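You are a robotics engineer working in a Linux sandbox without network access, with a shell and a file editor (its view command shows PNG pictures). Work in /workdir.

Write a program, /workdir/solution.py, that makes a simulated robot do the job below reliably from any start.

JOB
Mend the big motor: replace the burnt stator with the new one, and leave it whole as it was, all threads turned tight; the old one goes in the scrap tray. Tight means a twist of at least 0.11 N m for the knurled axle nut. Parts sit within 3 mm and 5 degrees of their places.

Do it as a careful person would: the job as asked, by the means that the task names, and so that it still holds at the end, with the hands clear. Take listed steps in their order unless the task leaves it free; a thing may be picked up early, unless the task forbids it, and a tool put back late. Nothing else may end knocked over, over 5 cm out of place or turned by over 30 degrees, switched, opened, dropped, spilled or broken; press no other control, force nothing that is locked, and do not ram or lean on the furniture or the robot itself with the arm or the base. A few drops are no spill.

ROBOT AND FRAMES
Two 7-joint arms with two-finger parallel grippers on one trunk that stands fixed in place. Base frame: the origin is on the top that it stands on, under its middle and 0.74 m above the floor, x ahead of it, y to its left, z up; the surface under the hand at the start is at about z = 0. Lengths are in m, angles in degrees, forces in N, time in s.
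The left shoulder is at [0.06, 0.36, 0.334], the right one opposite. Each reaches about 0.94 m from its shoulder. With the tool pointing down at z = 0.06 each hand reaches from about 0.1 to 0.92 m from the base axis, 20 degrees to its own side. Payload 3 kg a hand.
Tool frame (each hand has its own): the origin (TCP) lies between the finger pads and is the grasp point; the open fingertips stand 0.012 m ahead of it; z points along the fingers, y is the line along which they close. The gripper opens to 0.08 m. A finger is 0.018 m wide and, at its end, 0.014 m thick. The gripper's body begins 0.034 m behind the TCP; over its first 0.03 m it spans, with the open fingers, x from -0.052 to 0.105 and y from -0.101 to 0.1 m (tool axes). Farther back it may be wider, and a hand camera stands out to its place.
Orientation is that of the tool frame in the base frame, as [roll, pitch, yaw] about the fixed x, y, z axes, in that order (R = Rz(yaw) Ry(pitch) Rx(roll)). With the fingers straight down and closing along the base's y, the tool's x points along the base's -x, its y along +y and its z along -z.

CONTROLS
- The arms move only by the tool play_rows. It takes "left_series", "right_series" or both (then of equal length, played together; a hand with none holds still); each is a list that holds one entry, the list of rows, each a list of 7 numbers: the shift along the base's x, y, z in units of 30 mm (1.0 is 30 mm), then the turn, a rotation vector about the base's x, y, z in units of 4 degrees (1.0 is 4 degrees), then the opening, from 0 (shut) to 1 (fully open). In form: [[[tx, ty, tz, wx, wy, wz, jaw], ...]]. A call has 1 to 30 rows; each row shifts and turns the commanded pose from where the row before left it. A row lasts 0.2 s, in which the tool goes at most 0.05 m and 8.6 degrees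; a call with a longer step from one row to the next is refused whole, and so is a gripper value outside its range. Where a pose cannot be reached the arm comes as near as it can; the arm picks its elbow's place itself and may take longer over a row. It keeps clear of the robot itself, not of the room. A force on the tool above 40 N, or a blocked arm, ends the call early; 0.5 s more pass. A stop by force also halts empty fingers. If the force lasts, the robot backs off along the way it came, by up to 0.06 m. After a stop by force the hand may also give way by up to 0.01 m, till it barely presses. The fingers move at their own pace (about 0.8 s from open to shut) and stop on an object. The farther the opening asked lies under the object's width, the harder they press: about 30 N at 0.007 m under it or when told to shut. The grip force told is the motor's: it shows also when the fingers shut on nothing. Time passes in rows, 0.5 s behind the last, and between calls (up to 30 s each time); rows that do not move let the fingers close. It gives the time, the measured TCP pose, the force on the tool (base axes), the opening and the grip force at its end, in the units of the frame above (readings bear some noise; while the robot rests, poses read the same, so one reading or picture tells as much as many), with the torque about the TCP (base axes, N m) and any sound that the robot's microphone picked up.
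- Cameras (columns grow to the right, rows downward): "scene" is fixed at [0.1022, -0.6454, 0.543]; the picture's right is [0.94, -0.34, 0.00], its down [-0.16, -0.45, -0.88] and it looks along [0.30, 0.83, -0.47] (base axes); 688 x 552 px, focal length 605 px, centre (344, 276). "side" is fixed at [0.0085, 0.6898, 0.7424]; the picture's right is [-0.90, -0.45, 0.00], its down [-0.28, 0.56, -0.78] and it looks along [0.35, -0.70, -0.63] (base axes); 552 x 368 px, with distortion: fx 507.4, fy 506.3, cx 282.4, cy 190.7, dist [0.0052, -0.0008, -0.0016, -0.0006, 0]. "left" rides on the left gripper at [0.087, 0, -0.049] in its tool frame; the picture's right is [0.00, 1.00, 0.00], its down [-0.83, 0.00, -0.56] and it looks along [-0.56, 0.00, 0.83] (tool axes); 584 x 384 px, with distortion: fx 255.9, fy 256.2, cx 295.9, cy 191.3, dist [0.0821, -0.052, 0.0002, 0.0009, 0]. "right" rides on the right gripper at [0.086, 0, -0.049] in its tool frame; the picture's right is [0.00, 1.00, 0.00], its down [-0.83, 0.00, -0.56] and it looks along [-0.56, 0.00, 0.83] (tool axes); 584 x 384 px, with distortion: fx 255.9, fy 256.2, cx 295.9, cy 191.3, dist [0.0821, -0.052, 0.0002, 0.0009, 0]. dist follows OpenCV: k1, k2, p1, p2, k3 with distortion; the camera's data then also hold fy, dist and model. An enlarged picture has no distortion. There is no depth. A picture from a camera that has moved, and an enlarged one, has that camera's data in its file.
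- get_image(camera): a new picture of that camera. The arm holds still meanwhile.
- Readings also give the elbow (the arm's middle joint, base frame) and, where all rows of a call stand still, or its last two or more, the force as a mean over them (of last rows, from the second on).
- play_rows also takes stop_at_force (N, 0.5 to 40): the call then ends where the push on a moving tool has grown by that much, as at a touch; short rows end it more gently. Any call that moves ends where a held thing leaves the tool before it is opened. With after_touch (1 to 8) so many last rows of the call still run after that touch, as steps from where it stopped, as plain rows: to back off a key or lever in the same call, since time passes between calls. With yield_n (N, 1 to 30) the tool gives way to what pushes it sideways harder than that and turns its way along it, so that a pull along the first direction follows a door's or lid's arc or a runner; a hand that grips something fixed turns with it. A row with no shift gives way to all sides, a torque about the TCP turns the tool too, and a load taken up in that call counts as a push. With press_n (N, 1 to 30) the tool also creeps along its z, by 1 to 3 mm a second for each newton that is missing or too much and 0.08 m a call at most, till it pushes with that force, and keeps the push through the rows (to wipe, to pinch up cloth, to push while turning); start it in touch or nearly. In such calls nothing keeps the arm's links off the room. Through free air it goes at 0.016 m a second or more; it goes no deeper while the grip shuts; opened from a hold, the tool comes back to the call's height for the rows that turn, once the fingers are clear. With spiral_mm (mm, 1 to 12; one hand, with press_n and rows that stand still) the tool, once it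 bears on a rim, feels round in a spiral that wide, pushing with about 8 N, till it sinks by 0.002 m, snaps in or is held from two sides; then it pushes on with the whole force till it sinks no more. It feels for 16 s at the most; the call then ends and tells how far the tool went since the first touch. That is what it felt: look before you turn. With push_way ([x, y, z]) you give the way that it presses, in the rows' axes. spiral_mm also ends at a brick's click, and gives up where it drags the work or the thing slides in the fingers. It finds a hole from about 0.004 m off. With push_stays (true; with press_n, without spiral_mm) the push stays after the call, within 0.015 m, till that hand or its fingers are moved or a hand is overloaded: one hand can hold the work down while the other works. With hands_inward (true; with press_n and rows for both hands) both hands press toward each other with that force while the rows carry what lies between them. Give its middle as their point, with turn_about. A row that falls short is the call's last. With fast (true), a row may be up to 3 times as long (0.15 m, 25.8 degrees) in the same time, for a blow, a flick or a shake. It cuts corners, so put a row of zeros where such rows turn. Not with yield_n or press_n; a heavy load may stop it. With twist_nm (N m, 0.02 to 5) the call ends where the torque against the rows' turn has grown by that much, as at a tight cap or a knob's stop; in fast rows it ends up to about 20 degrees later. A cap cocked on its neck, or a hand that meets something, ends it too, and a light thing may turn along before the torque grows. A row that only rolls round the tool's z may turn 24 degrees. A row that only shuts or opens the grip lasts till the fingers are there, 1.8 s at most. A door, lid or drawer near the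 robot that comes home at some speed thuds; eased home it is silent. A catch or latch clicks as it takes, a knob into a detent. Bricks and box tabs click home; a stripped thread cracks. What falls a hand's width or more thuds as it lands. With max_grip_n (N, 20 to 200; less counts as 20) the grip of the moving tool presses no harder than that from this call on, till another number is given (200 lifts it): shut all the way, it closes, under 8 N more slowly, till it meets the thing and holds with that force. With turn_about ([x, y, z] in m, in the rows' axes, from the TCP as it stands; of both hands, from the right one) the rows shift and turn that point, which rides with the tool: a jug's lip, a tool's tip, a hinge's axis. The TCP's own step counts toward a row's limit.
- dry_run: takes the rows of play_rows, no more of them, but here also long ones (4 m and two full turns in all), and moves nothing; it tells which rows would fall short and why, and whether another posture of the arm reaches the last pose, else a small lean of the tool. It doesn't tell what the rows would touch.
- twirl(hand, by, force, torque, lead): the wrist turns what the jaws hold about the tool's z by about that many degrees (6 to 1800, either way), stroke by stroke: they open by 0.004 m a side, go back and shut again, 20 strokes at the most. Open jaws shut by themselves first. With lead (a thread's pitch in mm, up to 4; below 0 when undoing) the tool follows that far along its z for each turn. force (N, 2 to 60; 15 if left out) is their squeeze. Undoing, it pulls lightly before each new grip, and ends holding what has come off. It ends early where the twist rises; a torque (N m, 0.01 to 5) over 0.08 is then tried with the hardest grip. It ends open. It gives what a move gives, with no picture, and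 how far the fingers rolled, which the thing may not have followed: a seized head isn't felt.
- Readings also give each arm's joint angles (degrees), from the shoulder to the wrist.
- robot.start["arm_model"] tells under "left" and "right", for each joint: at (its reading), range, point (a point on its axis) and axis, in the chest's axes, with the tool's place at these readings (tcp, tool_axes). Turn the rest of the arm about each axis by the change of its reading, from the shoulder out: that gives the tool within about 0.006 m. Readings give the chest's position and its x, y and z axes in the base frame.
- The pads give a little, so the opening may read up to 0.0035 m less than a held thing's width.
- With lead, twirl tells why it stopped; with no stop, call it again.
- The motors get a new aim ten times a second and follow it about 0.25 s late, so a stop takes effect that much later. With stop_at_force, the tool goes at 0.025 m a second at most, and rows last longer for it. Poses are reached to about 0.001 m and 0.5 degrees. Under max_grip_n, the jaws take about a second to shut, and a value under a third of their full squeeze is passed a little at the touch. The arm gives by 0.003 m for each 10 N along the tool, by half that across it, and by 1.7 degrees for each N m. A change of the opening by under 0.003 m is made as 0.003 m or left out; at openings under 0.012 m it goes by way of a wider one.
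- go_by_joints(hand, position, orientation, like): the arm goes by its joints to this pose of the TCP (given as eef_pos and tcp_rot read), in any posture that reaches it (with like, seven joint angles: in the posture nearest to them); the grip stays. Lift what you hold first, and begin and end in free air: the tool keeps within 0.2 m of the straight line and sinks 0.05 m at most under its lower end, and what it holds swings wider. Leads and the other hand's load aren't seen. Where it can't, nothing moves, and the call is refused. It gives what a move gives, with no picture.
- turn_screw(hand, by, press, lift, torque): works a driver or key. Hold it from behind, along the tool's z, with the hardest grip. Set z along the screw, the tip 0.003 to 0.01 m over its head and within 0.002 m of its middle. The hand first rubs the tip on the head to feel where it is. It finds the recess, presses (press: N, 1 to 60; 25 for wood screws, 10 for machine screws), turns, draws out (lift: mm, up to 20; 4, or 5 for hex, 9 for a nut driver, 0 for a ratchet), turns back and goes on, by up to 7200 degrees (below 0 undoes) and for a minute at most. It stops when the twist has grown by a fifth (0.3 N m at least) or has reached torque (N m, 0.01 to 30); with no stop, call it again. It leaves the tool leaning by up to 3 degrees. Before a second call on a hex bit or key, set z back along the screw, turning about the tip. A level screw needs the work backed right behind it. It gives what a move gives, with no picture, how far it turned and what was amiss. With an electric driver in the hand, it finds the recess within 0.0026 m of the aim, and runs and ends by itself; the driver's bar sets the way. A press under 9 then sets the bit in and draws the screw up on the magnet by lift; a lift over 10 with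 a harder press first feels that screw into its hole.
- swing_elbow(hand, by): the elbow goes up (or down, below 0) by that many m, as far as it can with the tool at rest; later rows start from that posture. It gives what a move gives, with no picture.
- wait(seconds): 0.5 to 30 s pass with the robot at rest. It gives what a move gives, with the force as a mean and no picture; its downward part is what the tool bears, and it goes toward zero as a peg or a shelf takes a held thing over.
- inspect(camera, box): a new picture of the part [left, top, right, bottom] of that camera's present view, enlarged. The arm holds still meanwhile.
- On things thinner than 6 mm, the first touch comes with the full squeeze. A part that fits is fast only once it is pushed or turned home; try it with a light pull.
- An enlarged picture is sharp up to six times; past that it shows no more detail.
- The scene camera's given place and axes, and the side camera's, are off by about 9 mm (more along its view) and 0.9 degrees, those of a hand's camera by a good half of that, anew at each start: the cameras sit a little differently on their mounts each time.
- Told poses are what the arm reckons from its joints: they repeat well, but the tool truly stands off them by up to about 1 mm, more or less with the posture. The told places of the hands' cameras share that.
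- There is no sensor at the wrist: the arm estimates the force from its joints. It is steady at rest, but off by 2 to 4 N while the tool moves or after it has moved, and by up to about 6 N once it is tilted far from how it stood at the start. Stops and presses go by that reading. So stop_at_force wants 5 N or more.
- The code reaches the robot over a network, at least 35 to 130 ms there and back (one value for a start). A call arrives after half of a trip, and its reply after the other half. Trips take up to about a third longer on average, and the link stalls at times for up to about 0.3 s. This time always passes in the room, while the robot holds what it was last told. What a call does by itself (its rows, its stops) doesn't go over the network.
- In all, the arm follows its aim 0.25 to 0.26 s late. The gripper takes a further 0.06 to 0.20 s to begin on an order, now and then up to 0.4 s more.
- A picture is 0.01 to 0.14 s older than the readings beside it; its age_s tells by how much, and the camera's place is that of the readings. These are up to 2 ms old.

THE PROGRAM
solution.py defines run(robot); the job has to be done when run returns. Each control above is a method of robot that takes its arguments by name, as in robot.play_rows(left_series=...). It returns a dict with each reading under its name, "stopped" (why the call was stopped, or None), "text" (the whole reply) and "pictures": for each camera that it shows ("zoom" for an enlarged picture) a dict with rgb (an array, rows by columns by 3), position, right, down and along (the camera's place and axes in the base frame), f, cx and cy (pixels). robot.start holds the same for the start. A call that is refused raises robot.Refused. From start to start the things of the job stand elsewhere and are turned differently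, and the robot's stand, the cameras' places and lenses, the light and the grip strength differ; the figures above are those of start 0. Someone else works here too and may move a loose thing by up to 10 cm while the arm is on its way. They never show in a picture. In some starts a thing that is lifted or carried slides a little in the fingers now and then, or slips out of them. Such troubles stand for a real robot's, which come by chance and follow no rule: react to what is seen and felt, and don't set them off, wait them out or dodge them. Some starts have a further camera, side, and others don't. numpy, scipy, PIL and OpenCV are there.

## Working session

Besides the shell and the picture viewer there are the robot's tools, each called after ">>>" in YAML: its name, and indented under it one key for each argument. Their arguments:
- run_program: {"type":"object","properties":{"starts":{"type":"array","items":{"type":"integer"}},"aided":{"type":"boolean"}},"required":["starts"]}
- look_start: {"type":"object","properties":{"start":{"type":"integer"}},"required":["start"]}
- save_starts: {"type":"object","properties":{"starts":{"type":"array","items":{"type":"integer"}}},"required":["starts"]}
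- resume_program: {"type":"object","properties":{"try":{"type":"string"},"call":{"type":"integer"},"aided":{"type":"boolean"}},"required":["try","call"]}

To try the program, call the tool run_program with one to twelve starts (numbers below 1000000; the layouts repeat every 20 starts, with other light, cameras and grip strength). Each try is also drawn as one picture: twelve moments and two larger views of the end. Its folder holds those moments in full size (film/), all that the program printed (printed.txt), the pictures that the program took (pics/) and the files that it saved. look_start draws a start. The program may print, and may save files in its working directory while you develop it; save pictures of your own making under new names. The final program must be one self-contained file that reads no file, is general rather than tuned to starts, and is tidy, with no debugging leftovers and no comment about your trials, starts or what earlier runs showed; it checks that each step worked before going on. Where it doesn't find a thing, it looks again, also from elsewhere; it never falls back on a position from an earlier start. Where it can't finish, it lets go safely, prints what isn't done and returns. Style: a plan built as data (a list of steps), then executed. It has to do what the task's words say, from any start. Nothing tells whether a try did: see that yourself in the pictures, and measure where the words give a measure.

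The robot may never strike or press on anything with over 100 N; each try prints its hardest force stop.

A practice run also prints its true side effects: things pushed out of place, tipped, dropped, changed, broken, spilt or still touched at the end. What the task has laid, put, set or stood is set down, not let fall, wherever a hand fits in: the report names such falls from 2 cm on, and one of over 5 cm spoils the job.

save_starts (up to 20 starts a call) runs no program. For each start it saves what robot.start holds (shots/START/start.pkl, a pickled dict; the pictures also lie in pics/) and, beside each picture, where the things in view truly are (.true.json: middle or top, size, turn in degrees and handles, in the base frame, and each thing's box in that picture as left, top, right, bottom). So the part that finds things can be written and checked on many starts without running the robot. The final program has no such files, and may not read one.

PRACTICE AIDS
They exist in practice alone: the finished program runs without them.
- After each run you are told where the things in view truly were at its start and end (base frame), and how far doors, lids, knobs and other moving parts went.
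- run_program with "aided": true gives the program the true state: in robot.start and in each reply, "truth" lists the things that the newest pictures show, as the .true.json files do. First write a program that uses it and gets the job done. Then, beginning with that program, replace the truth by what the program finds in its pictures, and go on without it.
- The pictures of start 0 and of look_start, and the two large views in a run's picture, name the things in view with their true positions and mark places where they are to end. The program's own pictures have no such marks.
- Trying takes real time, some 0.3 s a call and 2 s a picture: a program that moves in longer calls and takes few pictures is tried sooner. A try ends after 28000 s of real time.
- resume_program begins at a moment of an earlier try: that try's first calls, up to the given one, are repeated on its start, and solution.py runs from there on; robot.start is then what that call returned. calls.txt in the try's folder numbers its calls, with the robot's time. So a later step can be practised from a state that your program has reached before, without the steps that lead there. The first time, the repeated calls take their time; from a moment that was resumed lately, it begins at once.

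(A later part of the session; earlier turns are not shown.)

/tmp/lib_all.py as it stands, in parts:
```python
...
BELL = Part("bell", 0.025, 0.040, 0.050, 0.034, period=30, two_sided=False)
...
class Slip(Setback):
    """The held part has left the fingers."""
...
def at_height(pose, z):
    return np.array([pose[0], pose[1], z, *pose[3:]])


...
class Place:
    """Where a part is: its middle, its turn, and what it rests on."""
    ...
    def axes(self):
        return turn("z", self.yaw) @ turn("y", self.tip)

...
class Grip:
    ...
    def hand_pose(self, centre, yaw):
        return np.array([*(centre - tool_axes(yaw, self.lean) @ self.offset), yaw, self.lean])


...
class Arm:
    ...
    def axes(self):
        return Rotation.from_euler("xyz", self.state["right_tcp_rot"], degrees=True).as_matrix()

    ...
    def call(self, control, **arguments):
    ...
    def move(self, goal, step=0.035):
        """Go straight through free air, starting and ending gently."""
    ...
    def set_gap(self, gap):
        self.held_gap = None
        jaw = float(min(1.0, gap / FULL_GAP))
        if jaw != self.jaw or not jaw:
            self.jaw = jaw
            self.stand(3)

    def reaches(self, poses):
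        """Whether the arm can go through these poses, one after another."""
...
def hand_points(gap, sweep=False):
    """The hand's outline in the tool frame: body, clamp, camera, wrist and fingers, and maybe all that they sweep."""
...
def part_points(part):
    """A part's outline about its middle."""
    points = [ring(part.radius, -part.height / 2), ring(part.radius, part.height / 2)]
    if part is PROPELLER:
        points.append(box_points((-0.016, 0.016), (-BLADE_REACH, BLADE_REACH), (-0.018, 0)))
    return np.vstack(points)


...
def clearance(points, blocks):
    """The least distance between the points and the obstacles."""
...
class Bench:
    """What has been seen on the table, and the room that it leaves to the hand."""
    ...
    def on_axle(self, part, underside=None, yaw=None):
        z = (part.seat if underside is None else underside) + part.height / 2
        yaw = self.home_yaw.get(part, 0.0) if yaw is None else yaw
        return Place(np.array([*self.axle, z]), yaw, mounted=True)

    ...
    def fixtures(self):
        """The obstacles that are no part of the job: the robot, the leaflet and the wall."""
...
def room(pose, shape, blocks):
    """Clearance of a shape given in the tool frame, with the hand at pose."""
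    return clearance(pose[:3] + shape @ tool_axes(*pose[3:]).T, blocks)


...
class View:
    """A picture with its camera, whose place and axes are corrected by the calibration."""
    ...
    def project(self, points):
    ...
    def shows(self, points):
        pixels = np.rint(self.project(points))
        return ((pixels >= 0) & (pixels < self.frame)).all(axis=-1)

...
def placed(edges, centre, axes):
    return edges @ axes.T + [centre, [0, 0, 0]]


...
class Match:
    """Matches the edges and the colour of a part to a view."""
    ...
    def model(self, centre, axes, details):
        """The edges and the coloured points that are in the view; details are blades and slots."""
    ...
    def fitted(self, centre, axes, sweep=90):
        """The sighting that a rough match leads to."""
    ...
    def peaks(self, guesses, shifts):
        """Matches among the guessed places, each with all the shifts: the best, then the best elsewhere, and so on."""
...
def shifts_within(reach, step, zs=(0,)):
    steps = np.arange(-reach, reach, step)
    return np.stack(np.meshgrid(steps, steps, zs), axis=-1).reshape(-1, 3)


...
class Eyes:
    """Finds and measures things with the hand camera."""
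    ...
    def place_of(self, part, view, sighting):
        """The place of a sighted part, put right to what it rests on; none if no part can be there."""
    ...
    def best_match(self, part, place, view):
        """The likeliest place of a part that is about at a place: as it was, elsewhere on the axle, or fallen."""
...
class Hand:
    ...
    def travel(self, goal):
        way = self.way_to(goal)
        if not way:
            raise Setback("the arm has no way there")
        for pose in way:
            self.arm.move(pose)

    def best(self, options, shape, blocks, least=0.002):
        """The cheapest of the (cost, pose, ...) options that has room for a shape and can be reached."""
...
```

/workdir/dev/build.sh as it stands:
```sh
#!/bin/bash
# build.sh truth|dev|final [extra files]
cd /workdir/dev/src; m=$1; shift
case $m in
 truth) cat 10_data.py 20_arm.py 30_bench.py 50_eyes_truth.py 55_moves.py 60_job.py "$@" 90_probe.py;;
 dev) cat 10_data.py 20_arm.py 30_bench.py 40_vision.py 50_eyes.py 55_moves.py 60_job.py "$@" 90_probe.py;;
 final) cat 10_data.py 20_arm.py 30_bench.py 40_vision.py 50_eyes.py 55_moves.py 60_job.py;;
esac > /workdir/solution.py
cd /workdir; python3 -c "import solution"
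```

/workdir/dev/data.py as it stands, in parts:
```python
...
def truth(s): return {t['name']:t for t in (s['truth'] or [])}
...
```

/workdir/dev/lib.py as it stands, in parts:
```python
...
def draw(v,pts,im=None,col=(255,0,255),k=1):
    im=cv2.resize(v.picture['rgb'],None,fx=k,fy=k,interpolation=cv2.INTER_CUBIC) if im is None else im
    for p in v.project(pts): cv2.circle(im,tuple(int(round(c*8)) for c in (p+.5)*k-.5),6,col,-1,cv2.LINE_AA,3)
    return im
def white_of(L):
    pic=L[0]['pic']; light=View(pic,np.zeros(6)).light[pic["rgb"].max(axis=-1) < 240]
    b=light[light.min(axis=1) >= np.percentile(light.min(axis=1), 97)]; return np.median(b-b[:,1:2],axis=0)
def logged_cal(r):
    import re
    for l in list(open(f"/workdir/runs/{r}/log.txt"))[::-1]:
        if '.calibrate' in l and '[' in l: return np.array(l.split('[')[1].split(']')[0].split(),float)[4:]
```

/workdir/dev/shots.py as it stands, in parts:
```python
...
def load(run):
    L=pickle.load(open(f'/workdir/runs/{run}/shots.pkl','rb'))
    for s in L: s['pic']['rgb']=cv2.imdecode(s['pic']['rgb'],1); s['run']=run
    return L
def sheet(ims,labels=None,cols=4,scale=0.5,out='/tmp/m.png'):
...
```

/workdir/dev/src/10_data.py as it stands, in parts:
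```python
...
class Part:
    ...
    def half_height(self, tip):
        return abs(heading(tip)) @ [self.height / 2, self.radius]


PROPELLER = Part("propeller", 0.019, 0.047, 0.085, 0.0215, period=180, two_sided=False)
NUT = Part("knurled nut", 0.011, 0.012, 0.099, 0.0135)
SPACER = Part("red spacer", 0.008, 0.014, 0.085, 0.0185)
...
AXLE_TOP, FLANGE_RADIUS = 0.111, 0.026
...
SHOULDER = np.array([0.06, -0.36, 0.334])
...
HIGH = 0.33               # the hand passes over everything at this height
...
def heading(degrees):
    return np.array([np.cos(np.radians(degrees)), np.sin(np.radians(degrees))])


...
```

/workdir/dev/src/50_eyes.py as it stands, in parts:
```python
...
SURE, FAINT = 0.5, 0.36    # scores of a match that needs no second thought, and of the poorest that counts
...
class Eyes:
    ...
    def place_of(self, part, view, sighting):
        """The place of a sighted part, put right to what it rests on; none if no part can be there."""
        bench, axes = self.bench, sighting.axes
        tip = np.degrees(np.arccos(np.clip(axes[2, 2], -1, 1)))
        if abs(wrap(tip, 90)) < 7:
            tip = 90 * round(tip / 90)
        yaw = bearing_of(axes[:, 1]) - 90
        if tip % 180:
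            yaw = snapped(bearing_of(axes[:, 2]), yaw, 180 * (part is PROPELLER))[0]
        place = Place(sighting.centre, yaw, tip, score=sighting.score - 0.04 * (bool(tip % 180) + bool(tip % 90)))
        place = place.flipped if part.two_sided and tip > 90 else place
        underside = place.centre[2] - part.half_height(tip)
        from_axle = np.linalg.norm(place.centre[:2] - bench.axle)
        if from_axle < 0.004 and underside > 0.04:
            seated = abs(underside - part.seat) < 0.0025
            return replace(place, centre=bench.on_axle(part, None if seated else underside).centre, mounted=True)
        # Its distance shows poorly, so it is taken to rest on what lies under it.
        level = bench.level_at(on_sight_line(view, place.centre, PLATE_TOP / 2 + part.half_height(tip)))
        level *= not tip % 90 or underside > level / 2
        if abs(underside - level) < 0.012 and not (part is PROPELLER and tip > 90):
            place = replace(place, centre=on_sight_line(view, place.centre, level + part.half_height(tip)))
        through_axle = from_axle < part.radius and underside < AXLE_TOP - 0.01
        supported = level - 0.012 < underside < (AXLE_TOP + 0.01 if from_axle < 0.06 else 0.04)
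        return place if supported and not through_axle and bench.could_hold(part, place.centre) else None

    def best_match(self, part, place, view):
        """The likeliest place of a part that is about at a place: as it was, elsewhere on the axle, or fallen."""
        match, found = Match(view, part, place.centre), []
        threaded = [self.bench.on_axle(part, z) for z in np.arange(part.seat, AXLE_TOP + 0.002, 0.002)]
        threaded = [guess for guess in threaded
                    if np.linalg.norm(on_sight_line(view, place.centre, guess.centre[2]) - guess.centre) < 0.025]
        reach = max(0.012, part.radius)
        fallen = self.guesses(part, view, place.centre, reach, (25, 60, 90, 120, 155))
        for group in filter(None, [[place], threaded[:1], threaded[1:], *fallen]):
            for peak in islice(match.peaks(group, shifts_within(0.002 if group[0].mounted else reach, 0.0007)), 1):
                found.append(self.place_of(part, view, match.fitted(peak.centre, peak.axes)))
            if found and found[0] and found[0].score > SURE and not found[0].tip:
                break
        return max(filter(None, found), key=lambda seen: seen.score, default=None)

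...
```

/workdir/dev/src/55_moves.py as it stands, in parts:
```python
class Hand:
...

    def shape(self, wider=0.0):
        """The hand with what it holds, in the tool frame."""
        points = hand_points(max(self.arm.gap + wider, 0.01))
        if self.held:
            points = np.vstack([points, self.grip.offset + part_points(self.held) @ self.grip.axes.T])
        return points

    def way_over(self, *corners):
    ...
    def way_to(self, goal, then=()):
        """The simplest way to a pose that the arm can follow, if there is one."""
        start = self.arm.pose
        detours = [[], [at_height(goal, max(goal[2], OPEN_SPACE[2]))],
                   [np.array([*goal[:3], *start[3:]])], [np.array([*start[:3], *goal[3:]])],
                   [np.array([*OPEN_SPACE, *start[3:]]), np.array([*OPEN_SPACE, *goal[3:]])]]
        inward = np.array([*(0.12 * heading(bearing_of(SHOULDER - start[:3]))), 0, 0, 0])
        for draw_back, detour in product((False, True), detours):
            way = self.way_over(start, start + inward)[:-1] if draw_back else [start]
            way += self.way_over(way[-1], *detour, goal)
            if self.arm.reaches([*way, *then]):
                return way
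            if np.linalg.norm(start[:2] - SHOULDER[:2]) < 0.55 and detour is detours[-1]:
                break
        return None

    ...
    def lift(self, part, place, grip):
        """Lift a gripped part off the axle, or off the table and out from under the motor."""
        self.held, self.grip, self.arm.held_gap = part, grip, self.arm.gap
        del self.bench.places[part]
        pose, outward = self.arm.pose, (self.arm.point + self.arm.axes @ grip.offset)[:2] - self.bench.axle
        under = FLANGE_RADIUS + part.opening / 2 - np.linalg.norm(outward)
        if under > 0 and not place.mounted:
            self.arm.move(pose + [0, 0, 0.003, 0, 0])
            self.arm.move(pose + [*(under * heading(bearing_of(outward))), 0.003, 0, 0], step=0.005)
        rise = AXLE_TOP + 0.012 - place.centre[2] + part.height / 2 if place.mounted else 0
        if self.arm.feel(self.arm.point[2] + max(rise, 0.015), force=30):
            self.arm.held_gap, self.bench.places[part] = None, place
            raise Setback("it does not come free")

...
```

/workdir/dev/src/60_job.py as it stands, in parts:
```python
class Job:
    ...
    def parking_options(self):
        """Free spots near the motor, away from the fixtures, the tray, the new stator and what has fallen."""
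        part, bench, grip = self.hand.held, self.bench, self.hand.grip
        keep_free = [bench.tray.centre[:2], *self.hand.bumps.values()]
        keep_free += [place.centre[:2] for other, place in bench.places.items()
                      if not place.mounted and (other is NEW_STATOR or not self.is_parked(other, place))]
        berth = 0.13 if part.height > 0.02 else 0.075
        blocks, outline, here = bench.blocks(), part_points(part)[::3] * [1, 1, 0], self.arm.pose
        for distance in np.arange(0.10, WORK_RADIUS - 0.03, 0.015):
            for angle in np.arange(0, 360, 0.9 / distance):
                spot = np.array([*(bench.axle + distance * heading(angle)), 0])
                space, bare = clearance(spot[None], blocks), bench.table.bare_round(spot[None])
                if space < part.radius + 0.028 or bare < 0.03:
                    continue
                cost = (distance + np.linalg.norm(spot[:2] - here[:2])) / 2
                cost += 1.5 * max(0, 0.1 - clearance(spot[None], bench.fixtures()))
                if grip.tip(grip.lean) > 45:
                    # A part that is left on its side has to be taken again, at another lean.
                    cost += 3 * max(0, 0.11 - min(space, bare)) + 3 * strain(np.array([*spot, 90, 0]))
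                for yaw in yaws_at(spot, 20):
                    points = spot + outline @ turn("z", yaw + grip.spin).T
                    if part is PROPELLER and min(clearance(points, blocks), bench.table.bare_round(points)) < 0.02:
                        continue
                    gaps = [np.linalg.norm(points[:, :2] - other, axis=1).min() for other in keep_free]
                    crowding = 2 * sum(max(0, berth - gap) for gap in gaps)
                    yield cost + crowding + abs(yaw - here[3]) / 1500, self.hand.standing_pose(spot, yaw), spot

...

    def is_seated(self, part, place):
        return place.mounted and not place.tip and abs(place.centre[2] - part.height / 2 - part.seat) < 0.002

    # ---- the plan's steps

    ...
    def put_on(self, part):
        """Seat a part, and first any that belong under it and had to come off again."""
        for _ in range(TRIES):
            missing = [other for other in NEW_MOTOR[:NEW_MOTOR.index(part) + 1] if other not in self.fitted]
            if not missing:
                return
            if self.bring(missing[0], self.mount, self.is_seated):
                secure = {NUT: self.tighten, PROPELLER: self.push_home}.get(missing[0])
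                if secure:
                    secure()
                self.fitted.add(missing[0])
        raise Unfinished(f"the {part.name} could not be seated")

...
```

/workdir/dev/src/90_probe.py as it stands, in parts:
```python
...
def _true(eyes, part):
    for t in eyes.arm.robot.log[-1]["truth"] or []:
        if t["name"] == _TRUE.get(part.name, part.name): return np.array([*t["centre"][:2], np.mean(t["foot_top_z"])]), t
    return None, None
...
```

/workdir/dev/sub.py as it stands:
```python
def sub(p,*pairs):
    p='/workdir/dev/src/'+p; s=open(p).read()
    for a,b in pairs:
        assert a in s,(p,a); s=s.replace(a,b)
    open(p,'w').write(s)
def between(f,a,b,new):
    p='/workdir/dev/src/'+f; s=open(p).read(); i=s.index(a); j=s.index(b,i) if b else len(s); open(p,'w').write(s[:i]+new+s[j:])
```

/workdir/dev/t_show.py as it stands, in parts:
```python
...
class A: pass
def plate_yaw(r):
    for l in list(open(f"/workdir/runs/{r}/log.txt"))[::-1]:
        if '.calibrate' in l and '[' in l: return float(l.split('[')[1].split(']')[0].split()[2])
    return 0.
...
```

```bash
cd /workdir/dev; cat > t_cock.py <<'E'
from t_show import *
r='048_start113'; L=load(r); cal=logged_cal(r); white=white_of(L); axle=np.array([0.2403,0.1276])
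ims=[];lab=[]
for s in L:
    if s['n'] in map(int,sys.argv[1:]):
        arm=A(); st=s['state']; b=Bench(); b.axle=axle; b.plate_yaw=plate_yaw(r); b.tray=Place(np.array([0.232,-0.175,0]),0); e=Eyes(arm,b); v=View(s['pic'],cal,white)
        got=[]; orig=Match.fitted
        def f(self,*a,**k): x=orig(self,*a,**k); got.append(x); return x
        Match.fitted=f
        with contextlib.redirect_stdout(io.StringIO()): res=e.best_match(BELL,Place(**s['loc']['place']),v)
        Match.fitted=orig
        print(s['n'],'res',res and (res.centre.round(4),round(res.tip),res.mounted,round(float(res.score),2)))
        for g in sorted(got,reverse=True)[:3]: print('    ',round(float(g.score),2),(1000*(g.centre-[*axle,0])).round(1),'axis',g.axes[:,2].round(2),'kept' if e.place_of(BELL,v,g) else 'no')
        S=max(got); m=Match(v,BELL,S.centre); ims.append(draw(v,placed(m.model(S.centre,S.axes,True)[0],S.centre,S.axes)[:,0],v.picture['rgb'].copy())); lab.append(str(s['n']))
sheet(ims,lab,3,.8)
E
python3 t_cock.py 171 178 201 208 239 277
```

```text
171 res (array([0.2403, 0.1276, 0.0957]), 180, True, 0.55)
     0.55 [ 2.5  2.5 95.7] axis [ 0.04  0.07 -1.  ] kept
     0.5 [  1.3   0.4 100.1] axis [0.04 0.07 1.  ] kept
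     0.5 [ 0.4  2.6 71.8] axis [0.1  0.07 0.99] kept
178 res (array([0.2403, 0.1276, 0.0927]), 180, True, 0.55)
     0.55 [ 2.4  3.1 92.8] axis [ 0.06  0.12 -0.99] kept
     0.55 [ 1.8  2.9 92.7] axis [ 0.03  0.11 -0.99] kept
     0.53 [ 0.4 -0.3 96.6] axis [0.1  0.12 0.99] kept
201 res (array([0.2403, 0.1276, 0.1033]), 0, True, 0.36)
     0.49 [ 2.8  5.2 88.8] axis [0.04 0.02 1.  ] no
     0.42 [-2.2 19.2 28.8] axis [ 0.01  0.06 -1.  ] no
     0.39 [-3.3 20.1 30.9] axis [0.42 0.91 0.01] no
208 res (array([0.2403, 0.1276, 0.0968]), 0, True, 0.51)
     0.51 [ 0.2  1.3 96.8] axis [ 0.09 -0.02  1.  ] kept
239 res (array([0.2403, 0.1276, 0.1003]), 180, True, 0.51)
     0.53 [-0.2  0.  96.2] axis [0.12 0.11 0.99] kept
     0.51 [ -0.4   1.  100.3] axis [-0.03  0.05 -1.  ] kept
     0.45 [ 0.8  2.1 84.8] axis [0.07 0.02 1.  ] kept
277 res (array([0.2403, 0.1276, 0.0935]), 7, True, 0.47)
     0.56 [ 2.2  3.3 92.9] axis [ 0.05  0.12 -0.99] no
     0.55 [ 0.2  0.6 96.5] axis [0.1  0.08 0.99] kept
     0.55 [ 2.4  3.3 93.1] axis [ 0.06  0.11 -0.99] no
```

View /tmp/m.png

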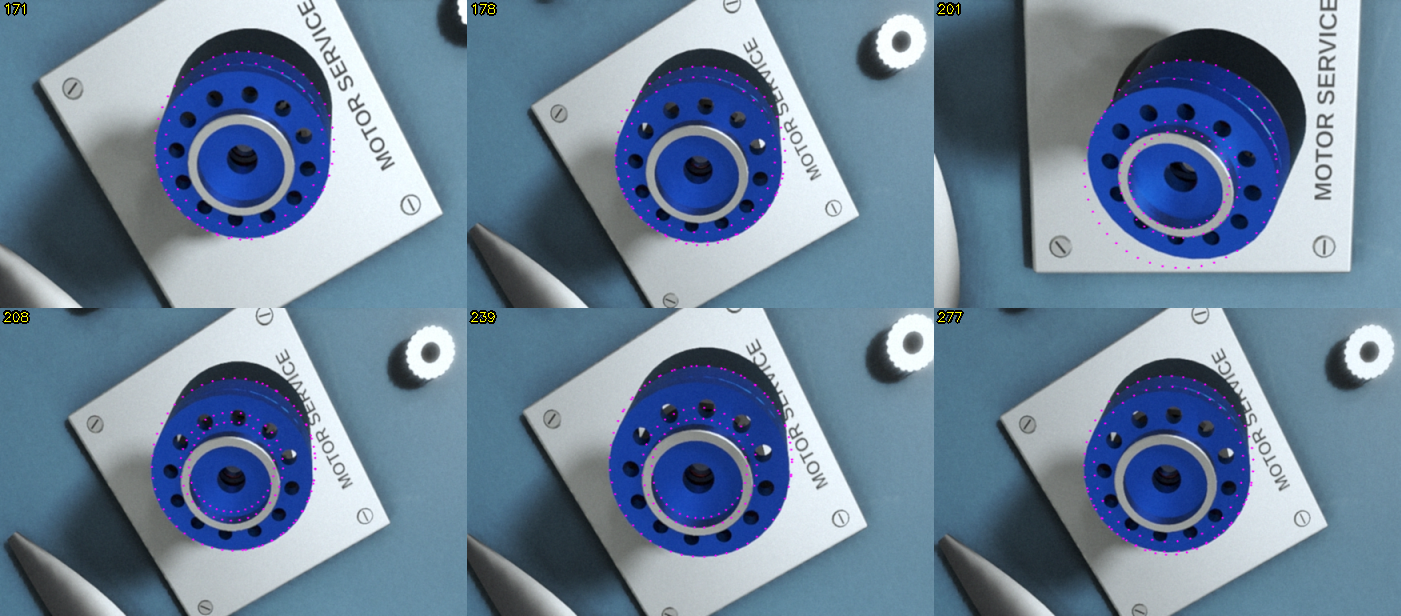

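```bash
cd /workdir/dev; cat > t_cock2.py <<'E'
from t_show import *
r='048_start113'; L=load(r); cal=logged_cal(r); white=white_of(L); axle=np.array([0.2403,0.1276])
ims=[];lab=[]
for s in L:
    if s['n'] in map(int,sys.argv[1:]):
        v=View(s['pic'],cal,white); c=np.array([*axle,0.1]); m=Match(v,BELL,c); got=[]
        for tip in (10,20,30):
          for yaw in range(0,360,30):
            G=[Place(np.array([*axle,z]),yaw,tip) for z in np.arange(0.08,0.115,0.005)]
            for pk in islice(m.peaks(G,shifts_within(0.012,0.001)),1): got.append(m.fitted(pk.centre,pk.axes))
        print(s['n'])
        for g in sorted(got,reverse=True)[:3]: print('    ',round(float(g.score),2),(1000*(g.centre-[*axle,0])).round(1),'axis',g.axes[:,2].round(2))
        S=max(got); ims.append(draw(v,placed(m.model(S.centre,S.axes,True)[0],S.centre,S.axes)[:,0],v.picture['rgb'].copy())); lab.append(str(s['n']))
sheet(ims,lab,3,.8)
E
python3 t_cock2.py 171 178 201
```

```text
171
     0.81 [-0.3 -1.1 94. ] axis [0.28 0.32 0.9 ]
     0.81 [-0.3 -1.1 93.9] axis [0.28 0.32 0.9 ]
     0.81 [-0.3 -1.1 93.9] axis [0.28 0.32 0.9 ]
178
     0.79 [-0.6 -1.2 95.2] axis [0.28 0.32 0.9 ]
     0.79 [-0.6 -1.2 95.2] axis [0.28 0.32 0.9 ]
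     0.79 [-0.6 -1.2 95.2] axis [0.28 0.32 0.9 ]
201
     0.82 [-0.8 -0.1 94.8] axis [0.28 0.32 0.9 ]
     0.82 [-0.8 -0.1 94.8] axis [0.28 0.32 0.9 ]
     0.67 [-0.9 -1.  98.5] axis [0.25 0.26 0.93]
```

View /tmp/m.png

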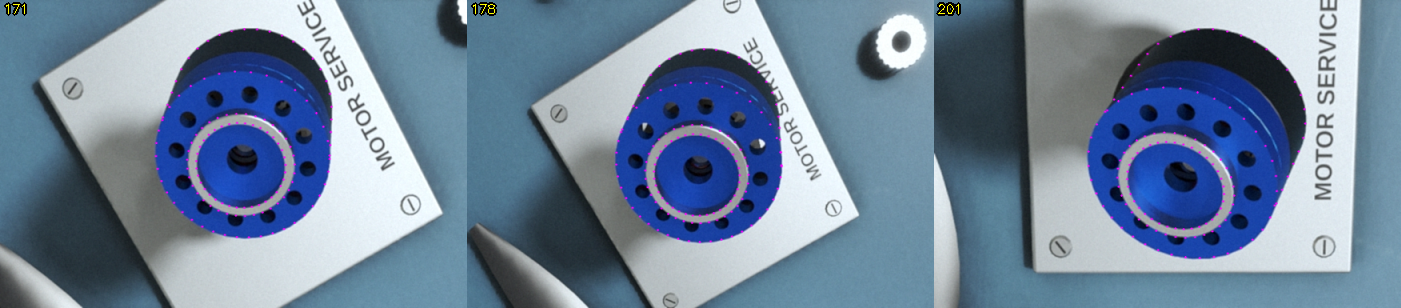

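```bash
cd /workdir/dev; python3 - <<'E'
from sub import sub
sub('10_data.py',("""        return abs(heading(tip)) @ [self.height / 2, self.radius]
""","""        return abs(heading(tip)) @ [self.height / 2, self.radius]

    def is_seated(self, place):
        return place.mounted and not place.tip and abs(place.centre[2] - self.height / 2 - self.seat) < 0.002
"""))
sub('60_job.py',("""
    def is_seated(self, part, place):
        return place.mounted and not place.tip and abs(place.centre[2] - part.height / 2 - part.seat) < 0.002
""",""),("self.mount, self.is_seated)","self.mount, Part.is_seated)"),
("""                cost += 1.5 * max(0, 0.1 - clearance(spot[None], bench.fixtures()))
""","""                cost += 1.5 * max(0, 0.1 - clearance(spot[None], bench.fixtures()))
                cost += 1.5 * max(0, np.linalg.norm((spot - SHOULDER)[:2]) - 0.6)
"""),
("Free spots near the motor, away from the fixtures, the tray, the new stator and what has fallen.",
 "Free spots near the motor and in easy reach, away from fixtures, tray, new stator and what has fallen."))
sub('50_eyes.py',("""        if from_axle < 0.004 and underside > 0.04:
""","""        if 0 < tip < 40 and from_axle < 0.6 * part.radius and 0.04 < underside < AXLE_TOP:
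            return replace(place, mounted=True)
        if from_axle < 0.004 and underside > 0.04:
"""),
("""        reach = max(0.012, part.radius)
""","""        cocked = [Place(guess.centre, yaw, 25) for guess in threaded[2::8] for yaw in range(0, 360, 30)]
        reach = max(0.012, part.radius)
"""),
("threaded[1:], *fallen]","threaded[1:], cocked, *fallen]"),
("""            if found and found[0] and found[0].score > SURE and not found[0].tip:
""","""            first = found[0] if found else None
            if first and first.score > SURE and (part.is_seated(first) or not (first.tip or first.mounted)):
"""))
sub('55_moves.py',("""    def shape(self, wider=0.0):
        \"\"\"The hand with what it holds, in the tool frame.\"\"\"
        points = hand_points(max(self.arm.gap + wider, 0.01))
        if self.held:
            points = np.vstack([points, self.grip.offset + part_points(self.held) @ self.grip.axes.T])
        return points
""","""    def load(self):
        \"\"\"The held part's outline in the tool frame.\"\"\"
        return self.grip.offset + part_points(self.held) @ self.grip.axes.T

    def shape(self, wider=0.0):
        \"\"\"The hand with what it holds, in the tool frame.\"\"\"
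        points = hand_points(max(self.arm.gap + wider, 0.01))
        return np.vstack([points, self.load()]) if self.held else points

    def swings_clear(self, way):
        \"\"\"Whether the held part keeps off what is too tall to pass over; the arm minds only its own links.\"\"\"
        if not self.held:
            return True
        load, blocks = self.load(), [tall for tall in self.bench.fixtures() if tall.top >= HIGH]
        poses = np.vstack([np.linspace(start, end, 20) for start, end in zip(way, way[1:])])
        spaces = [room(pose, load, blocks) for pose in poses]
        return min(spaces) > min(0.01, spaces[0], spaces[-1]) - 0.002
"""),
("if self.arm.reaches([*way, *then]):","if self.swings_clear(way) and self.arm.reaches([*way, *then]):"),
("AXLE_TOP + 0.012 - place.centre[2] + part.height / 2 if","AXLE_TOP + 0.012 - place.centre[2] + part.half_height(place.tip) if"))
E
./build.sh dev; python3 t_cock.py 171 178 201 208 239 243 277 294 | grep res; cat t_reg.py
```

```text
171 res (array([0.24  , 0.1265, 0.0939]), 25, True, 0.73)
178 res (array([0.2397, 0.1264, 0.0951]), 25, True, 0.71)
201 res (array([0.2395, 0.1275, 0.0948]), 25, True, 0.73)
208 res (array([0.2396, 0.1263, 0.0952]), 25, True, 0.71)
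239 res (array([0.2394, 0.1266, 0.0953]), 25, True, 0.71)
243 res (array([0.2395, 0.1264, 0.0954]), 25, True, 0.7)
277 res (array([0.2396, 0.1267, 0.0953]), 25, True, 0.71)
294 res (array([0.2398, 0.1267, 0.0952]), 25, True, 0.7)
"""regression: all looks of ordinary runs"""
from t_show import *
import multiprocessing as mp
def one(r):
    L=load(r); cal=logged_cal(r); white=white_of(L); out=[]
    for s in L:
        if 'measure' not in s['path'] and 'in_hand' not in s['path']: continue
        p=BYNAME[s['loc']['part']]; t=truth(s).get(TRUE[p])
        if not t or t['tilt']>3 or 'find' in s['path']: continue
        hand='in_hand' in s['path']
        if not hand and np.linalg.norm(s['loc']['place']['centre']-true_pose(t))>.008: continue
        e,p,t,got,res=redo(r,s,L,cal,white)
        c=None if not res else e.arm.point+e.arm.axes@res.offset if hand else res.centre
        out.append((p.name,hand,max(got).score if got else 0,1000*np.linalg.norm(c-true_pose(t)) if res else 99,r,s['n']))
    return out
with mp.Pool(2) as P: R=sum(P.map(one,runs(sys.argv[1].split(','))),[])
for name in BYNAME:
    print(f"{name:13s}",*(f"{'hand' if h else 'look'} n{len(x)} score {np.percentile(x[:,0],[0,5,50]).round(2)} err {np.percentile(x[:,1],[50,95,100]).round(1)}" for h in(False,True) for x in [np.array([r[2:4] for r in R if r[:2]==(name,h)])]))
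print([(r[4],r[5],r[0],round(float(r[2]),2),round(float(r[3]),1)) for r in R if r[2]<.45 or r[3]>3.5])
```

```bash
cd /workdir/dev; time python3 t_reg.py 041 2>&1 | tail -12 | cut -c1-400; cat > src/x_cock.py <<'E'

# let go of a part as it leaves or meets the axle's top, a little off centre and tilted
SAID = 8
_rng = None; _done = set()
def _seed(self):
    global _rng
    if _rng is None: _rng = np.random.default_rng(int(1e7 * abs(self.eyes.correction[0])))
def _dropper(name, chances):
    plain = getattr(Job, name)
    def step(self):
        _seed(self); part = self.hand.held
        if part in _done or len(_done) >= 3 or _rng.random() > chances.get(part, 0.2) or self.hand.grip.tip(part.lean) > 8: return plain(self)
        way = heading(_rng.uniform(0, 360)); d = _rng.uniform(0.002, 0.008 if part is BELL else 0.004)
        under = AXLE_TOP + _rng.uniform(0.003, 0.008)
        start = self.hand.grip.hand_pose(self.bench.on_axle(part, under).centre + [*(d * way), 0], 90)
        if not self.hand.best([(0, start)], hand_points(0.07), self.bench.blocks(motor=False), 0.005): return plain(self)
        _done.add(part); self.hand.travel(at_height(start, start[2] + 0.012)); self.arm.move(start, step=0.01)
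        self.arm.set_gap(self.arm.gap + 0.02); self.arm.call("wait", seconds=1.5)
        self.arm.call("get_image", camera="right")
        c, t = _true(self.eyes, part)
        raise Slip(f"DROP {t and ((1000 * (c - [*self.bench.axle, 0])).round(), t['tilt'])}")
    setattr(Job, name, step)
_dropper("park", {BELL: 1.0}); _dropper("mount", {}); _dropper("lay_in_tray", {})
E
./build.sh dev x_cock.py
```

```text
propeller     look n60 score [0.57 0.59 0.65] err [0.7 1.5 1.6] hand n36 score [0.47 0.52 0.61] err [1.  1.7 1.9]
knurled nut   look n60 score [0.49 0.51 0.59] err [0.5 1.1 1.4] hand n36 score [0.53 0.56 0.64] err [1.  1.5 2.4]
red spacer    look n50 score [0.59 0.6  0.82] err [0.7 1.5 1.6] hand n36 score [0.72 0.73 0.77] err [1.1 2.2 2.2]
bell          look n48 score [0.73 0.74 0.78] err [0.5 1.5 1.8] hand n35 score [0.74 0.75 0.8 ] err [1.2 2.1 2.6]
bearing       look n48 score [0.66 0.68 0.74] err [0.5 1.4 1.5] hand n36 score [0.67 0.7  0.76] err [0.9 1.5 1.7]
brass collar  look n52 score [0.58 0.59 0.78] err [0.7 1.4 1.6] hand n36 score [0.58 0.58 0.7 ] err [1.  1.5 1.6]
burnt stator  look n36 score [0.58 0.58 0.76] err [0.8 1.3 1.4] hand n12 score [0.63 0.66 0.71] err [1.2 2.7 3. ]
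new stator    look n37 score [0.63 0.66 0.76] err [0.7 1.7 1.8] hand n24 score [0.63 0.65 0.73] err [1.  1.9 2.1]
[]
real	0m35.993s
user	1m6.960s
sys	0m3.022s
```

>>> run_program:
  starts: [60,61,63,64,67,70]
  aided: true

```text
start 60: the program ran to its end; ended at 1001 s after 501 calls; force stops 0; side effects: none; picture: runs/049_start60/film.png
truly, at the start (base frame, m): new stator middle [0.271, 0.042, 0.007], turned 165.0 degrees; motor bell middle [0.291, 0.178, 0.07], turned -90.0 degrees; large black propeller middle [0.291, 0.178, 0.108], turned -90.0 degrees; lift scrap top [0.259, -0.157, 0.004], turned -65.0 degrees; motor leaflet middle [0.582, 0.191, 0.133], turned -82.0 degrees
truly, at the end (base frame, m): new stator middle [0.291, 0.177, 0.056], turned -113.0 degrees; motor bell middle [0.291, 0.178, 0.07], turned -120.0 degrees; large black propeller middle [0.291, 0.178, 0.108], turned -90.0 degrees; burnt stator middle [0.26, -0.157, 0.011], turned -86.0 degrees; lift scrap top [0.259, -0.157, 0.004], turned -65.0 degrees; scrap tray middle [0.259, -0.157, 0.014], turned -65.0 degrees; main board middle [0.326, -0.392, 0.019], turned -2.0 degrees; motor leaflet middle [0.582, 0.191, 0.133], turned -82.0 degrees
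8 red spacer: DROP (array([-68.,   8.,   7.]), 0)
9 bell: DROP (array([  4., -10.,  90.]), 33)
13 new stator: DROP (array([ 0., -0., 56.]), 0)
calls 501, pictures 90, real 534 s, cpu 106 s

start 61: the program ran to its end; ended at 1007 s after 2331 calls; force stops 0; side effects: none; picture: runs/049_start61/film.png
truly, at the start (base frame, m): new stator middle [0.31, -0.095, 0.007], turned 17.0 degrees; motor bell middle [0.291, 0.078, 0.07], turned -90.0 degrees; large black propeller middle [0.291, 0.077, 0.108], turned -90.0 degrees; lift scrap top [0.173, -0.12, 0.004], turned -106.0 degrees; motor leaflet middle [0.59, -0.021, 0.133], turned -95.0 degrees
truly, at the end (base frame, m): new stator middle [0.291, 0.077, 0.056], turned 29.0 degrees; motor bell middle [0.291, 0.078, 0.07], turned 28.0 degrees; red spacer middle [0.291, 0.078, 0.092], turned 80.0 degrees; knurled axle nut middle [0.068, -0.086, 0.011], turned -145.0 degrees; large black propeller middle [0.174, 0.142, 0.024], turned -88.0 degrees; burnt stator middle [0.174, -0.12, 0.011], turned -105.0 degrees; lift scrap top [0.173, -0.12, 0.004], turned -106.0 degrees; scrap tray middle [0.173, -0.12, 0.014], turned -106.0 degrees; main board middle [0.326, -0.493, 0.019], turned -2.0 degrees
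9 bell: DROP (array([-91.,  -2.,  28.]), 21)
17 red spacer: DROP (array([28., 51., 15.]), 180)
18 knurled nut: DROP (array([-222., -164.,   11.]), 90)
18 stopped: Unfinished('the hand cannot get at the knurled nut')
calls 2331, pictures 173, real 876 s, cpu 169 s

start 63: the program ran to its end; ended at 956 s after 954 calls; force stops 0; side effects: none; picture: runs/049_start63/film.png
truly, at the start (base frame, m): new stator middle [0.183, -0.047, 0.007], turned -156.0 degrees; motor bell middle [0.241, 0.128, 0.07], turned -90.0 degrees; large black propeller middle [0.241, 0.127, 0.108], turned -90.0 degrees; lift scrap top [0.17, -0.157, 0.004], turned -78.0 degrees; motor leaflet middle [0.539, 0.212, 0.133], turned -96.0 degrees
truly, at the end (base frame, m): new stator middle [0.241, 0.127, 0.056], turned -180.0 degrees; motor bell middle [0.241, 0.128, 0.07], turned -120.0 degrees; red spacer middle [0.241, 0.128, 0.092], turned -85.0 degrees; knurled axle nut middle [0.172, 0.414, 0.011], turned 114.0 degrees; large black propeller middle [0.328, 0.031, 0.024], turned -101.0 degrees; burnt stator middle [0.17, -0.157, 0.011], turned -148.0 degrees; lift scrap top [0.17, -0.157, 0.004], turned -78.0 degrees; motor leaflet middle [0.539, 0.212, 0.133], turned -96.0 degrees
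6 propeller: DROP (array([ -0.,   0., 110.]), 0)
9 bell: DROP (array([10.,  6., 90.]), 33)
18 knurled nut: DROP (array([-69., 286.,  12.]), 90)
18 stopped: Unfinished('the knurled nut is nowhere to be seen')
calls 954, pictures 171, real 649 s, cpu 186 s

start 64: the program ran to its end; ended at 984 s after 504 calls; force stops 0; side effects: none; picture: runs/049_start64/film.png
truly, at the start (base frame, m): new stator middle [0.374, 0.044, 0.007], turned 27.0 degrees; motor bell middle [0.291, 0.178, 0.07], turned -90.0 degrees; large black propeller middle [0.291, 0.178, 0.108], turned -90.0 degrees; lift scrap top [0.19, 0.036, 0.004], turned 67.0 degrees; motor leaflet middle [0.574, 0.272, 0.133], turned -97.0 degrees
truly, at the end (base frame, m): new stator middle [0.291, 0.178, 0.056], turned 64.0 degrees; motor bell middle [0.291, 0.177, 0.07], turned 30.0 degrees; large black propeller middle [0.291, 0.177, 0.108], turned -90.0 degrees; burnt stator middle [0.19, 0.037, 0.011], turned -114.0 degrees; lift scrap top [0.19, 0.036, 0.004], turned 67.0 degrees; scrap tray middle [0.19, 0.036, 0.014], turned 67.0 degrees; motor leaflet middle [0.574, 0.272, 0.133], turned -97.0 degrees
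6 propeller: it slipped out of the fingers
7 knurled nut: it slipped out of the fingers
9 bell: DROP (array([-90., -16.,  20.]), 0)
13 new stator: DROP (array([-0., -0., 56.]), 0)
17 red spacer: DROP (array([-0., -0., 92.]), 0)
calls 504, pictures 96, real 470 s, cpu 80 s

start 67: the program ran to its end; ended at 957 s after 458 calls; force stops 0; side effects: none; picture: runs/049_start67/film.png
truly, at the start (base frame, m): new stator middle [0.246, 0.2, 0.007], turned -68.0 degrees; motor bell middle [0.291, 0.078, 0.07], turned -90.0 degrees; large black propeller middle [0.291, 0.078, 0.108], turned -90.0 degrees; lift scrap top [0.291, -0.17, 0.004], turned 78.0 degrees; motor leaflet middle [0.561, 0.057, 0.133], turned -110.0 degrees; scrap tray middle [0.291, -0.17, 0.014], turned 78.0 degrees
truly, at the end (base frame, m): new stator middle [0.291, 0.077, 0.056], turned 0.0 degrees; motor bell middle [0.291, 0.077, 0.07], turned -61.0 degrees; large black propeller middle [0.291, 0.077, 0.108], turned -90.0 degrees; burnt stator middle [0.291, -0.169, 0.011], turned 168.0 degrees; lift scrap top [0.291, -0.17, 0.004], turned 78.0 degrees; scrap tray middle [0.291, -0.17, 0.014], turned 78.0 degrees; motor leaflet middle [0.561, 0.057, 0.133], turned -110.0 degrees; main board middle [0.326, -0.492, 0.019], turned -2.0 degrees
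9 bell: DROP (array([-3., -9., 93.]), 31)
calls 458, pictures 80, real 507 s, cpu 91 s

start 70: the program ran to its end; ended at 1383 s after 756 calls; force stops 0; side effects: none; picture: runs/049_start70/film.png
truly, at the start (base frame, m): new stator middle [0.197, 0.014, 0.007], turned 17.0 degrees; motor bell middle [0.241, 0.128, 0.07], turned -90.0 degrees; large black propeller middle [0.241, 0.127, 0.108], turned -90.0 degrees; lift scrap top [0.339, -0.14, 0.004], turned -79.0 degrees; motor leaflet middle [0.52, 0.211, 0.133], turned -81.0 degrees; scrap tray middle [0.339, -0.14, 0.014], turned -79.0 degrees
truly, at the end (base frame, m): new stator middle [0.241, 0.127, 0.056], turned 120.0 degrees; motor bell middle [0.241, 0.127, 0.07], turned -94.0 degrees; knurled axle nut middle [0.341, 0.111, 0.006], turned 115.0 degrees; large black propeller middle [0.241, 0.127, 0.108], turned -89.0 degrees; burnt stator middle [0.34, -0.139, 0.011], turned -151.0 degrees; lift scrap top [0.339, -0.14, 0.004], turned -79.0 degrees; motor leaflet middle [0.52, 0.211, 0.133], turned -81.0 degrees; scrap tray middle [0.339, -0.14, 0.014], turned -79.0 degrees
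9 bell: DROP (array([-1., -0., 97.]), 29)
18 knurled nut: it slipped out of the fingers
18 the nut spins without taking the thread, as it does when upside down
18 knurled nut: DROP (array([166.,  91.,   6.]), 0)
18 propeller: DROP (array([ -1.,   1., 110.]), 0)
18 knurled nut: the arm fell short
18 stopped: Unfinished('the knurled nut could not be brought to its place')
calls 756, pictures 143, real 741 s, cpu 165 s
```

```bash
cd /workdir/dev; sed -n '/nut: DROP/,$p' ../runs/049_start63/log.txt | grep -a "\.place" | awk '{print $2}' | tr '\n' ' ' | cut -c1-300; python3 - <<'E'
from t_show import *
r='049_start63'; L=load(r); cal=logged_cal(r); white=white_of(L); ims=[];lab=[]
nut=np.array([0.172,0.414,0.011])
for s in L:
    if s['n']>380 and s['path'][2]=='find':
        v=View(s['pic'],cal,white); px=v.project(nut); ok=v.shows(nut[None])[0]
        print(s['n'],np.round(s['pic']['position'],2),px.round(),ok,'seen' if truth(s).get('knurled axle nut') else '')
        if ok:
            im=s['pic']['rgb'].copy(); cv2.circle(im,tuple(int(x) for x in px),30,(255,0,255),1); ims.append(im); lab.append(str(s['n']))
sheet(ims,lab,2,1)
E
```

```text
427 429 431 437 439 441 447 449 451 457 459 461 467 469 471 478 480 482 489 491 493 500 502 504 511 513 514 520 527 529 531 537 538 540 546 551 558 560 562 923 950 952 954 
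425 [0.24 0.13 0.42] [587. 511.] False seen
435 [0.24 0.06 0.42] [387. 684.] False seen
445 [0.18 0.16 0.42] [637. 382.] False seen
455 [0.3  0.16 0.42] [479. 562.] False seen
465 [0.28 0.05 0.42] [438. 693.] False seen
476 [0.28 0.12 0.4 ] [441. 414.] False seen
487 [0.1  0.05 0.42] [452. 680.] False seen
498 [0.22 0.25 0.4 ] [569. 306.] True seen
509 [0.46 0.05 0.42] [674. 692.] False seen
525 [0.46 0.12 0.4 ] [680. 416.] False seen
536 [ 0.28 -0.15  0.42] [420. 896.] False seen
556 [ 0.1  -0.15  0.42] [560. 855.] False seen
921 [ 0.46 -0.15  0.42] [639. 894.] False seen
948 [0.4  0.35 0.4 ] [-88. 478.] False seen
```

View /tmp/m.png

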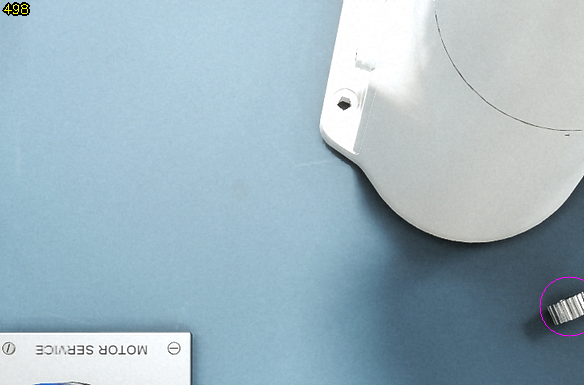

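```bash
cd /workdir/runs; sed -n '/nut: DROP/,$p' 049_start61/log.txt | grep -a "\.place" | grep -av "None None" | cut -c1-150| tail -5;  tail -1900 049_start61/trace.txt | grep dry_run | cut -d' ' -f2- | sed 's/[0-9.]\+/N/g' | cut -c1-170 | sort | uniq -c | sort -rn | head -8; grep -av dry_run 049_start61/trace.txt | tail -3 | cut -c1-200
```

```text
  .place 543 knurled nut None ([0.068, -0.086, 0.011], -145.0, 90)
  .place 582 knurled nut None ([0.068, -0.086, 0.011], -145.0, 90)
  .place 583 knurled nut (array([ 0.0676, -0.0851,  0.011 ]), 126, 90, False) ([0.068, -0.086, 0.011], -145.0, 90)
  .place 585 knurled nut None ([0.068, -0.086, 0.011], -145.0, 90)
  .place 590 knurled nut (array([ 0.068 , -0.0854,  0.011 ]), 125, 90, False) ([0.068, -0.086, 0.011], -145.0, 90)
    400 dry_run row N, N (row N: the arm would meet the robot's body; short by N m and N degrees; another posture of the arm reaches the last pose)
    345 dry_run row N, N, N (row N: the arm would meet the robot's body; short by N m and N degrees; another posture of the arm reaches the last pose)
    149 dry_run row N, N, N (row N: joint N, N at its end (N is at the shoulder); short by N m and N degrees; another posture of the arm reaches the last pose)
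     96 dry_run row N, N, N, N, N (row N: joint N, N at its end (N is at the shoulder); short by N m and N degrees; another posture of the arm reaches the last pose)
     78 dry_run row N, N, N, N (row N: joint N, N at its end (N is at the shoulder); short by N m and N degrees; another posture of the arm reaches the last pose)
     77 N dry_run row N, N, N, N (row N: the arm is stretched; short by N m and N degrees; no clear posture reaches the last pose from here)
     43 N dry_run row N, N, N (row N: the arm is stretched; short by N m and N degrees; no clear posture reaches the last pose from here)
     40 N dry_run row N, N, N, N, N (row N: the arm is stretched; short by N m and N degrees; no clear posture reaches the last pose from here)
1129 t= 908.6 play_rows play<move<travel<aim_camera                  p=[0.3777, 0.3114, 0.3462] r=[179.8, -33.9, 60.2] F=[1.6, 1.0, 0.1] Mz=-0.2 gap=0.0497 g=0.1 q=[-87, -22, 149, 101, 16, 25, -185]  
1130 t= 913.8 play_rows play<move<travel<aim_camera                  p=[0.2796, -0.2826, 0.3465] r=[-179.9, -18.0, -90.2] F=[0.5, -0.5, -0.7] Mz=-0.01 gap=0.0497 g=0.1 q=[-105, 66, 148, 158, -36, 101,
1131 inspect 
```

```bash
cd /workdir/runs; grep -av "dry_run\|inspect" 049_start61/trace.txt | awk '$1>=530' | sed 's/F=.*q=/q=/' | cut -c1-190 | tail -32; tail -n +1131 049_start61/trace.txt | head -40 | cut -c1-150 | tail -12; grep -a -c . 049_start61/trace.txt; sed -n '/nut: DROP/,$p' 049_start61/log.txt | grep -av "\.measure\|\.place"
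```

```text
 535 t= 803.9 play_rows play<move<travel<aim_camera                  p=[0.1811, -0.0635, 0.3464] r=[-179.8, -17.9, -90.0] q=[20, -43, 42, 143, 16, 86, -42]  
 536 t= 806.3 play_rows play<move<travel<aim_camera                  p=[0.1811, -0.0631, 0.1089] r=[-180.0, -18.1, -90.0] q=[-6, -10, 79, 159, 7, 40, -24]  
 541 t= 809.2 play_rows play<move<travel<aim_camera                  p=[0.1859, -0.0463, 0.1089] r=[180.0, -18.0, -89.9] q=[-19, -7, 92, 156, 2, 40, -20]  
 546 t= 813.3 play_rows play<move<travel<aim_camera                  p=[0.1856, -0.0468, 0.3503] r=[-179.9, -17.9, -90.0] q=[19, -39, 44, 140, 15, 85, -40]  
 547 t= 816.5 play_rows play<move<travel<aim_camera                  p=[0.4598, 0.2074, 0.3496] r=[179.8, -0.1, -90.1] q=[19, 35, 49, 78, -26, 78, -21]  
 557 t= 824.8 play_rows play<move<travel<aim_camera                  p=[0.2613, 0.2497, 0.3496] r=[-180.0, -33.9, 179.7] q=[29, 31, 43, 82, 10, 84, 69]  
 558 t= 826.2 play_rows play<move<travel<aim_camera                  p=[0.2608, 0.2502, 0.3141] r=[-180.0, -34.1, 179.9] q=[30, 33, 43, 86, 9, 80, 67]  
 568 t= 833.8 play_rows play<move<travel<aim_camera                  p=[0.2604, 0.2496, 0.3465] r=[180.0, -34.0, 179.9] q=[30, 31, 43, 83, 10, 84, 68]  
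 569 t= 837.4 play_rows play<move<travel<aim_camera                  p=[0.4601, -0.0832, 0.3471] r=[-179.9, -18.0, -89.8] q=[0, -5, 38, 120, -11, 75, -48]  
 579 t= 847.6 play_rows play<move<travel<aim_camera                  p=[0.1338, -0.0919, 0.3462] r=[180.0, -18.4, -119.9] q=[20, -52, 41, 147, 26, 96, -18]  
 588 t= 854.6 play_rows play<move<travel<aim_camera                  p=[0.1266, -0.0507, 0.3461] r=[-179.9, -18.0, -150.0] q=[11, -52, 46, 144, 38, 97, 7]  
 589 t= 857.0 play_rows play<move<travel<aim_camera                  p=[0.126, -0.051, 0.1098] r=[-179.9, -18.1, -149.8] q=[-6, -34, 87, 157, 59, 59, -1]  
 813 t= 875.8 play_rows play<move<travel<aim_camera                  p=[0.1262, -0.0509, 0.3145] r=[-179.9, -17.9, -149.9] q=[12, -51, 49, 147, 40, 93, 7]  
 814 t= 882.4 play_rows play<move<travel<aim_camera                  p=[0.3749, 0.3072, 0.3149] r=[179.8, -34.0, 57.7] q=[-86, -24, 149, 104, 16, 21, -182]  
 815 t= 883.2 play_rows play<move<travel<aim_camera                  p=[0.3787, 0.3109, 0.3149] r=[179.8, -33.9, 59.8] q=[-88, -24, 151, 103, 17, 21, -185]  
1129 t= 908.6 play_rows play<move<travel<aim_camera                  p=[0.3777, 0.3114, 0.3462] r=[179.8, -33.9, 60.2] q=[-87, -22, 149, 101, 16, 25, -185]  
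1130 t= 913.8 play_rows play<move<travel<aim_camera                  p=[0.2796, -0.2826, 0.3465] r=[-179.9, -18.0, -90.2] q=[-105, 66, 148, 158, -36, 101, -26]  
1159 dry_run row 7, 8 (row 7: the arm would meet the robot's body; short by 0.093 m and 0.0 degrees; another posture of the arm reaches the last pose)
1160 dry_run row 7, 8 (row 7: the arm would meet the robot's body; short by 0.093 m and 0.0 degrees; another posture of the arm reaches the last pose)
1161 dry_run row 9, 10 (row 9: the arm would meet the robot's body; short by 0.093 m and 0.0 degrees; another posture of the arm reaches the last pose
1162 dry_run row 6, 7 (row 6: the arm would meet the robot's body; short by 0.1 m and 0.0 degrees; another posture of the arm reaches the last pose)
1163 dry_run row 7, 8 (row 7: the arm would meet the robot's body; short by 0.1 m and 0.0 degrees; another posture of the arm reaches the last pose)
1164 dry_run row 8, 9 (row 8: the arm would meet the robot's body; short by 0.105 m and 0.0 degrees; another posture of the arm reaches the last pose)
1165 dry_run row 8, 9 (row 8: the arm would meet the robot's body; short by 0.1 m and 0.0 degrees; another posture of the arm reaches the last pose)
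1166 dry_run row 10, 11 (row 10: the arm would meet the robot's body; short by 0.1 m and 0.0 degrees; another posture of the arm reaches the last pose
1167 dry_run row 9, 10, 11 (row 9: the arm would meet the robot's body; short by 0.063 m and 0.0 degrees; another posture of the arm reaches the last 
1168 dry_run row 10, 11, 12 (row 10: the arm would meet the robot's body; short by 0.063 m and 0.0 degrees; another posture of the arm reaches the las
1169 dry_run row 11, 12, 13 (row 11: the arm would meet the robot's body; short by 0.063 m and 0.0 degrees; another posture of the arm reaches the las
1170 dry_run row 7, 8, 9, 10, 11, 12, 13 (row 7: joint 2, 7 at its end (1 is at the shoulder); short by 0.003 m and 26.0 degrees; another posture of t
2331
  knurled nut: DROP (array([-222., -164.,   11.]), 90)
  looking for the knurled nut
stopped: Unfinished('the hand cannot get at the knurled nut')
not done: screw on the knurled nut and turn it tight; push on the propeller; see that the burnt stator lies in the tray; take the hand clear
```

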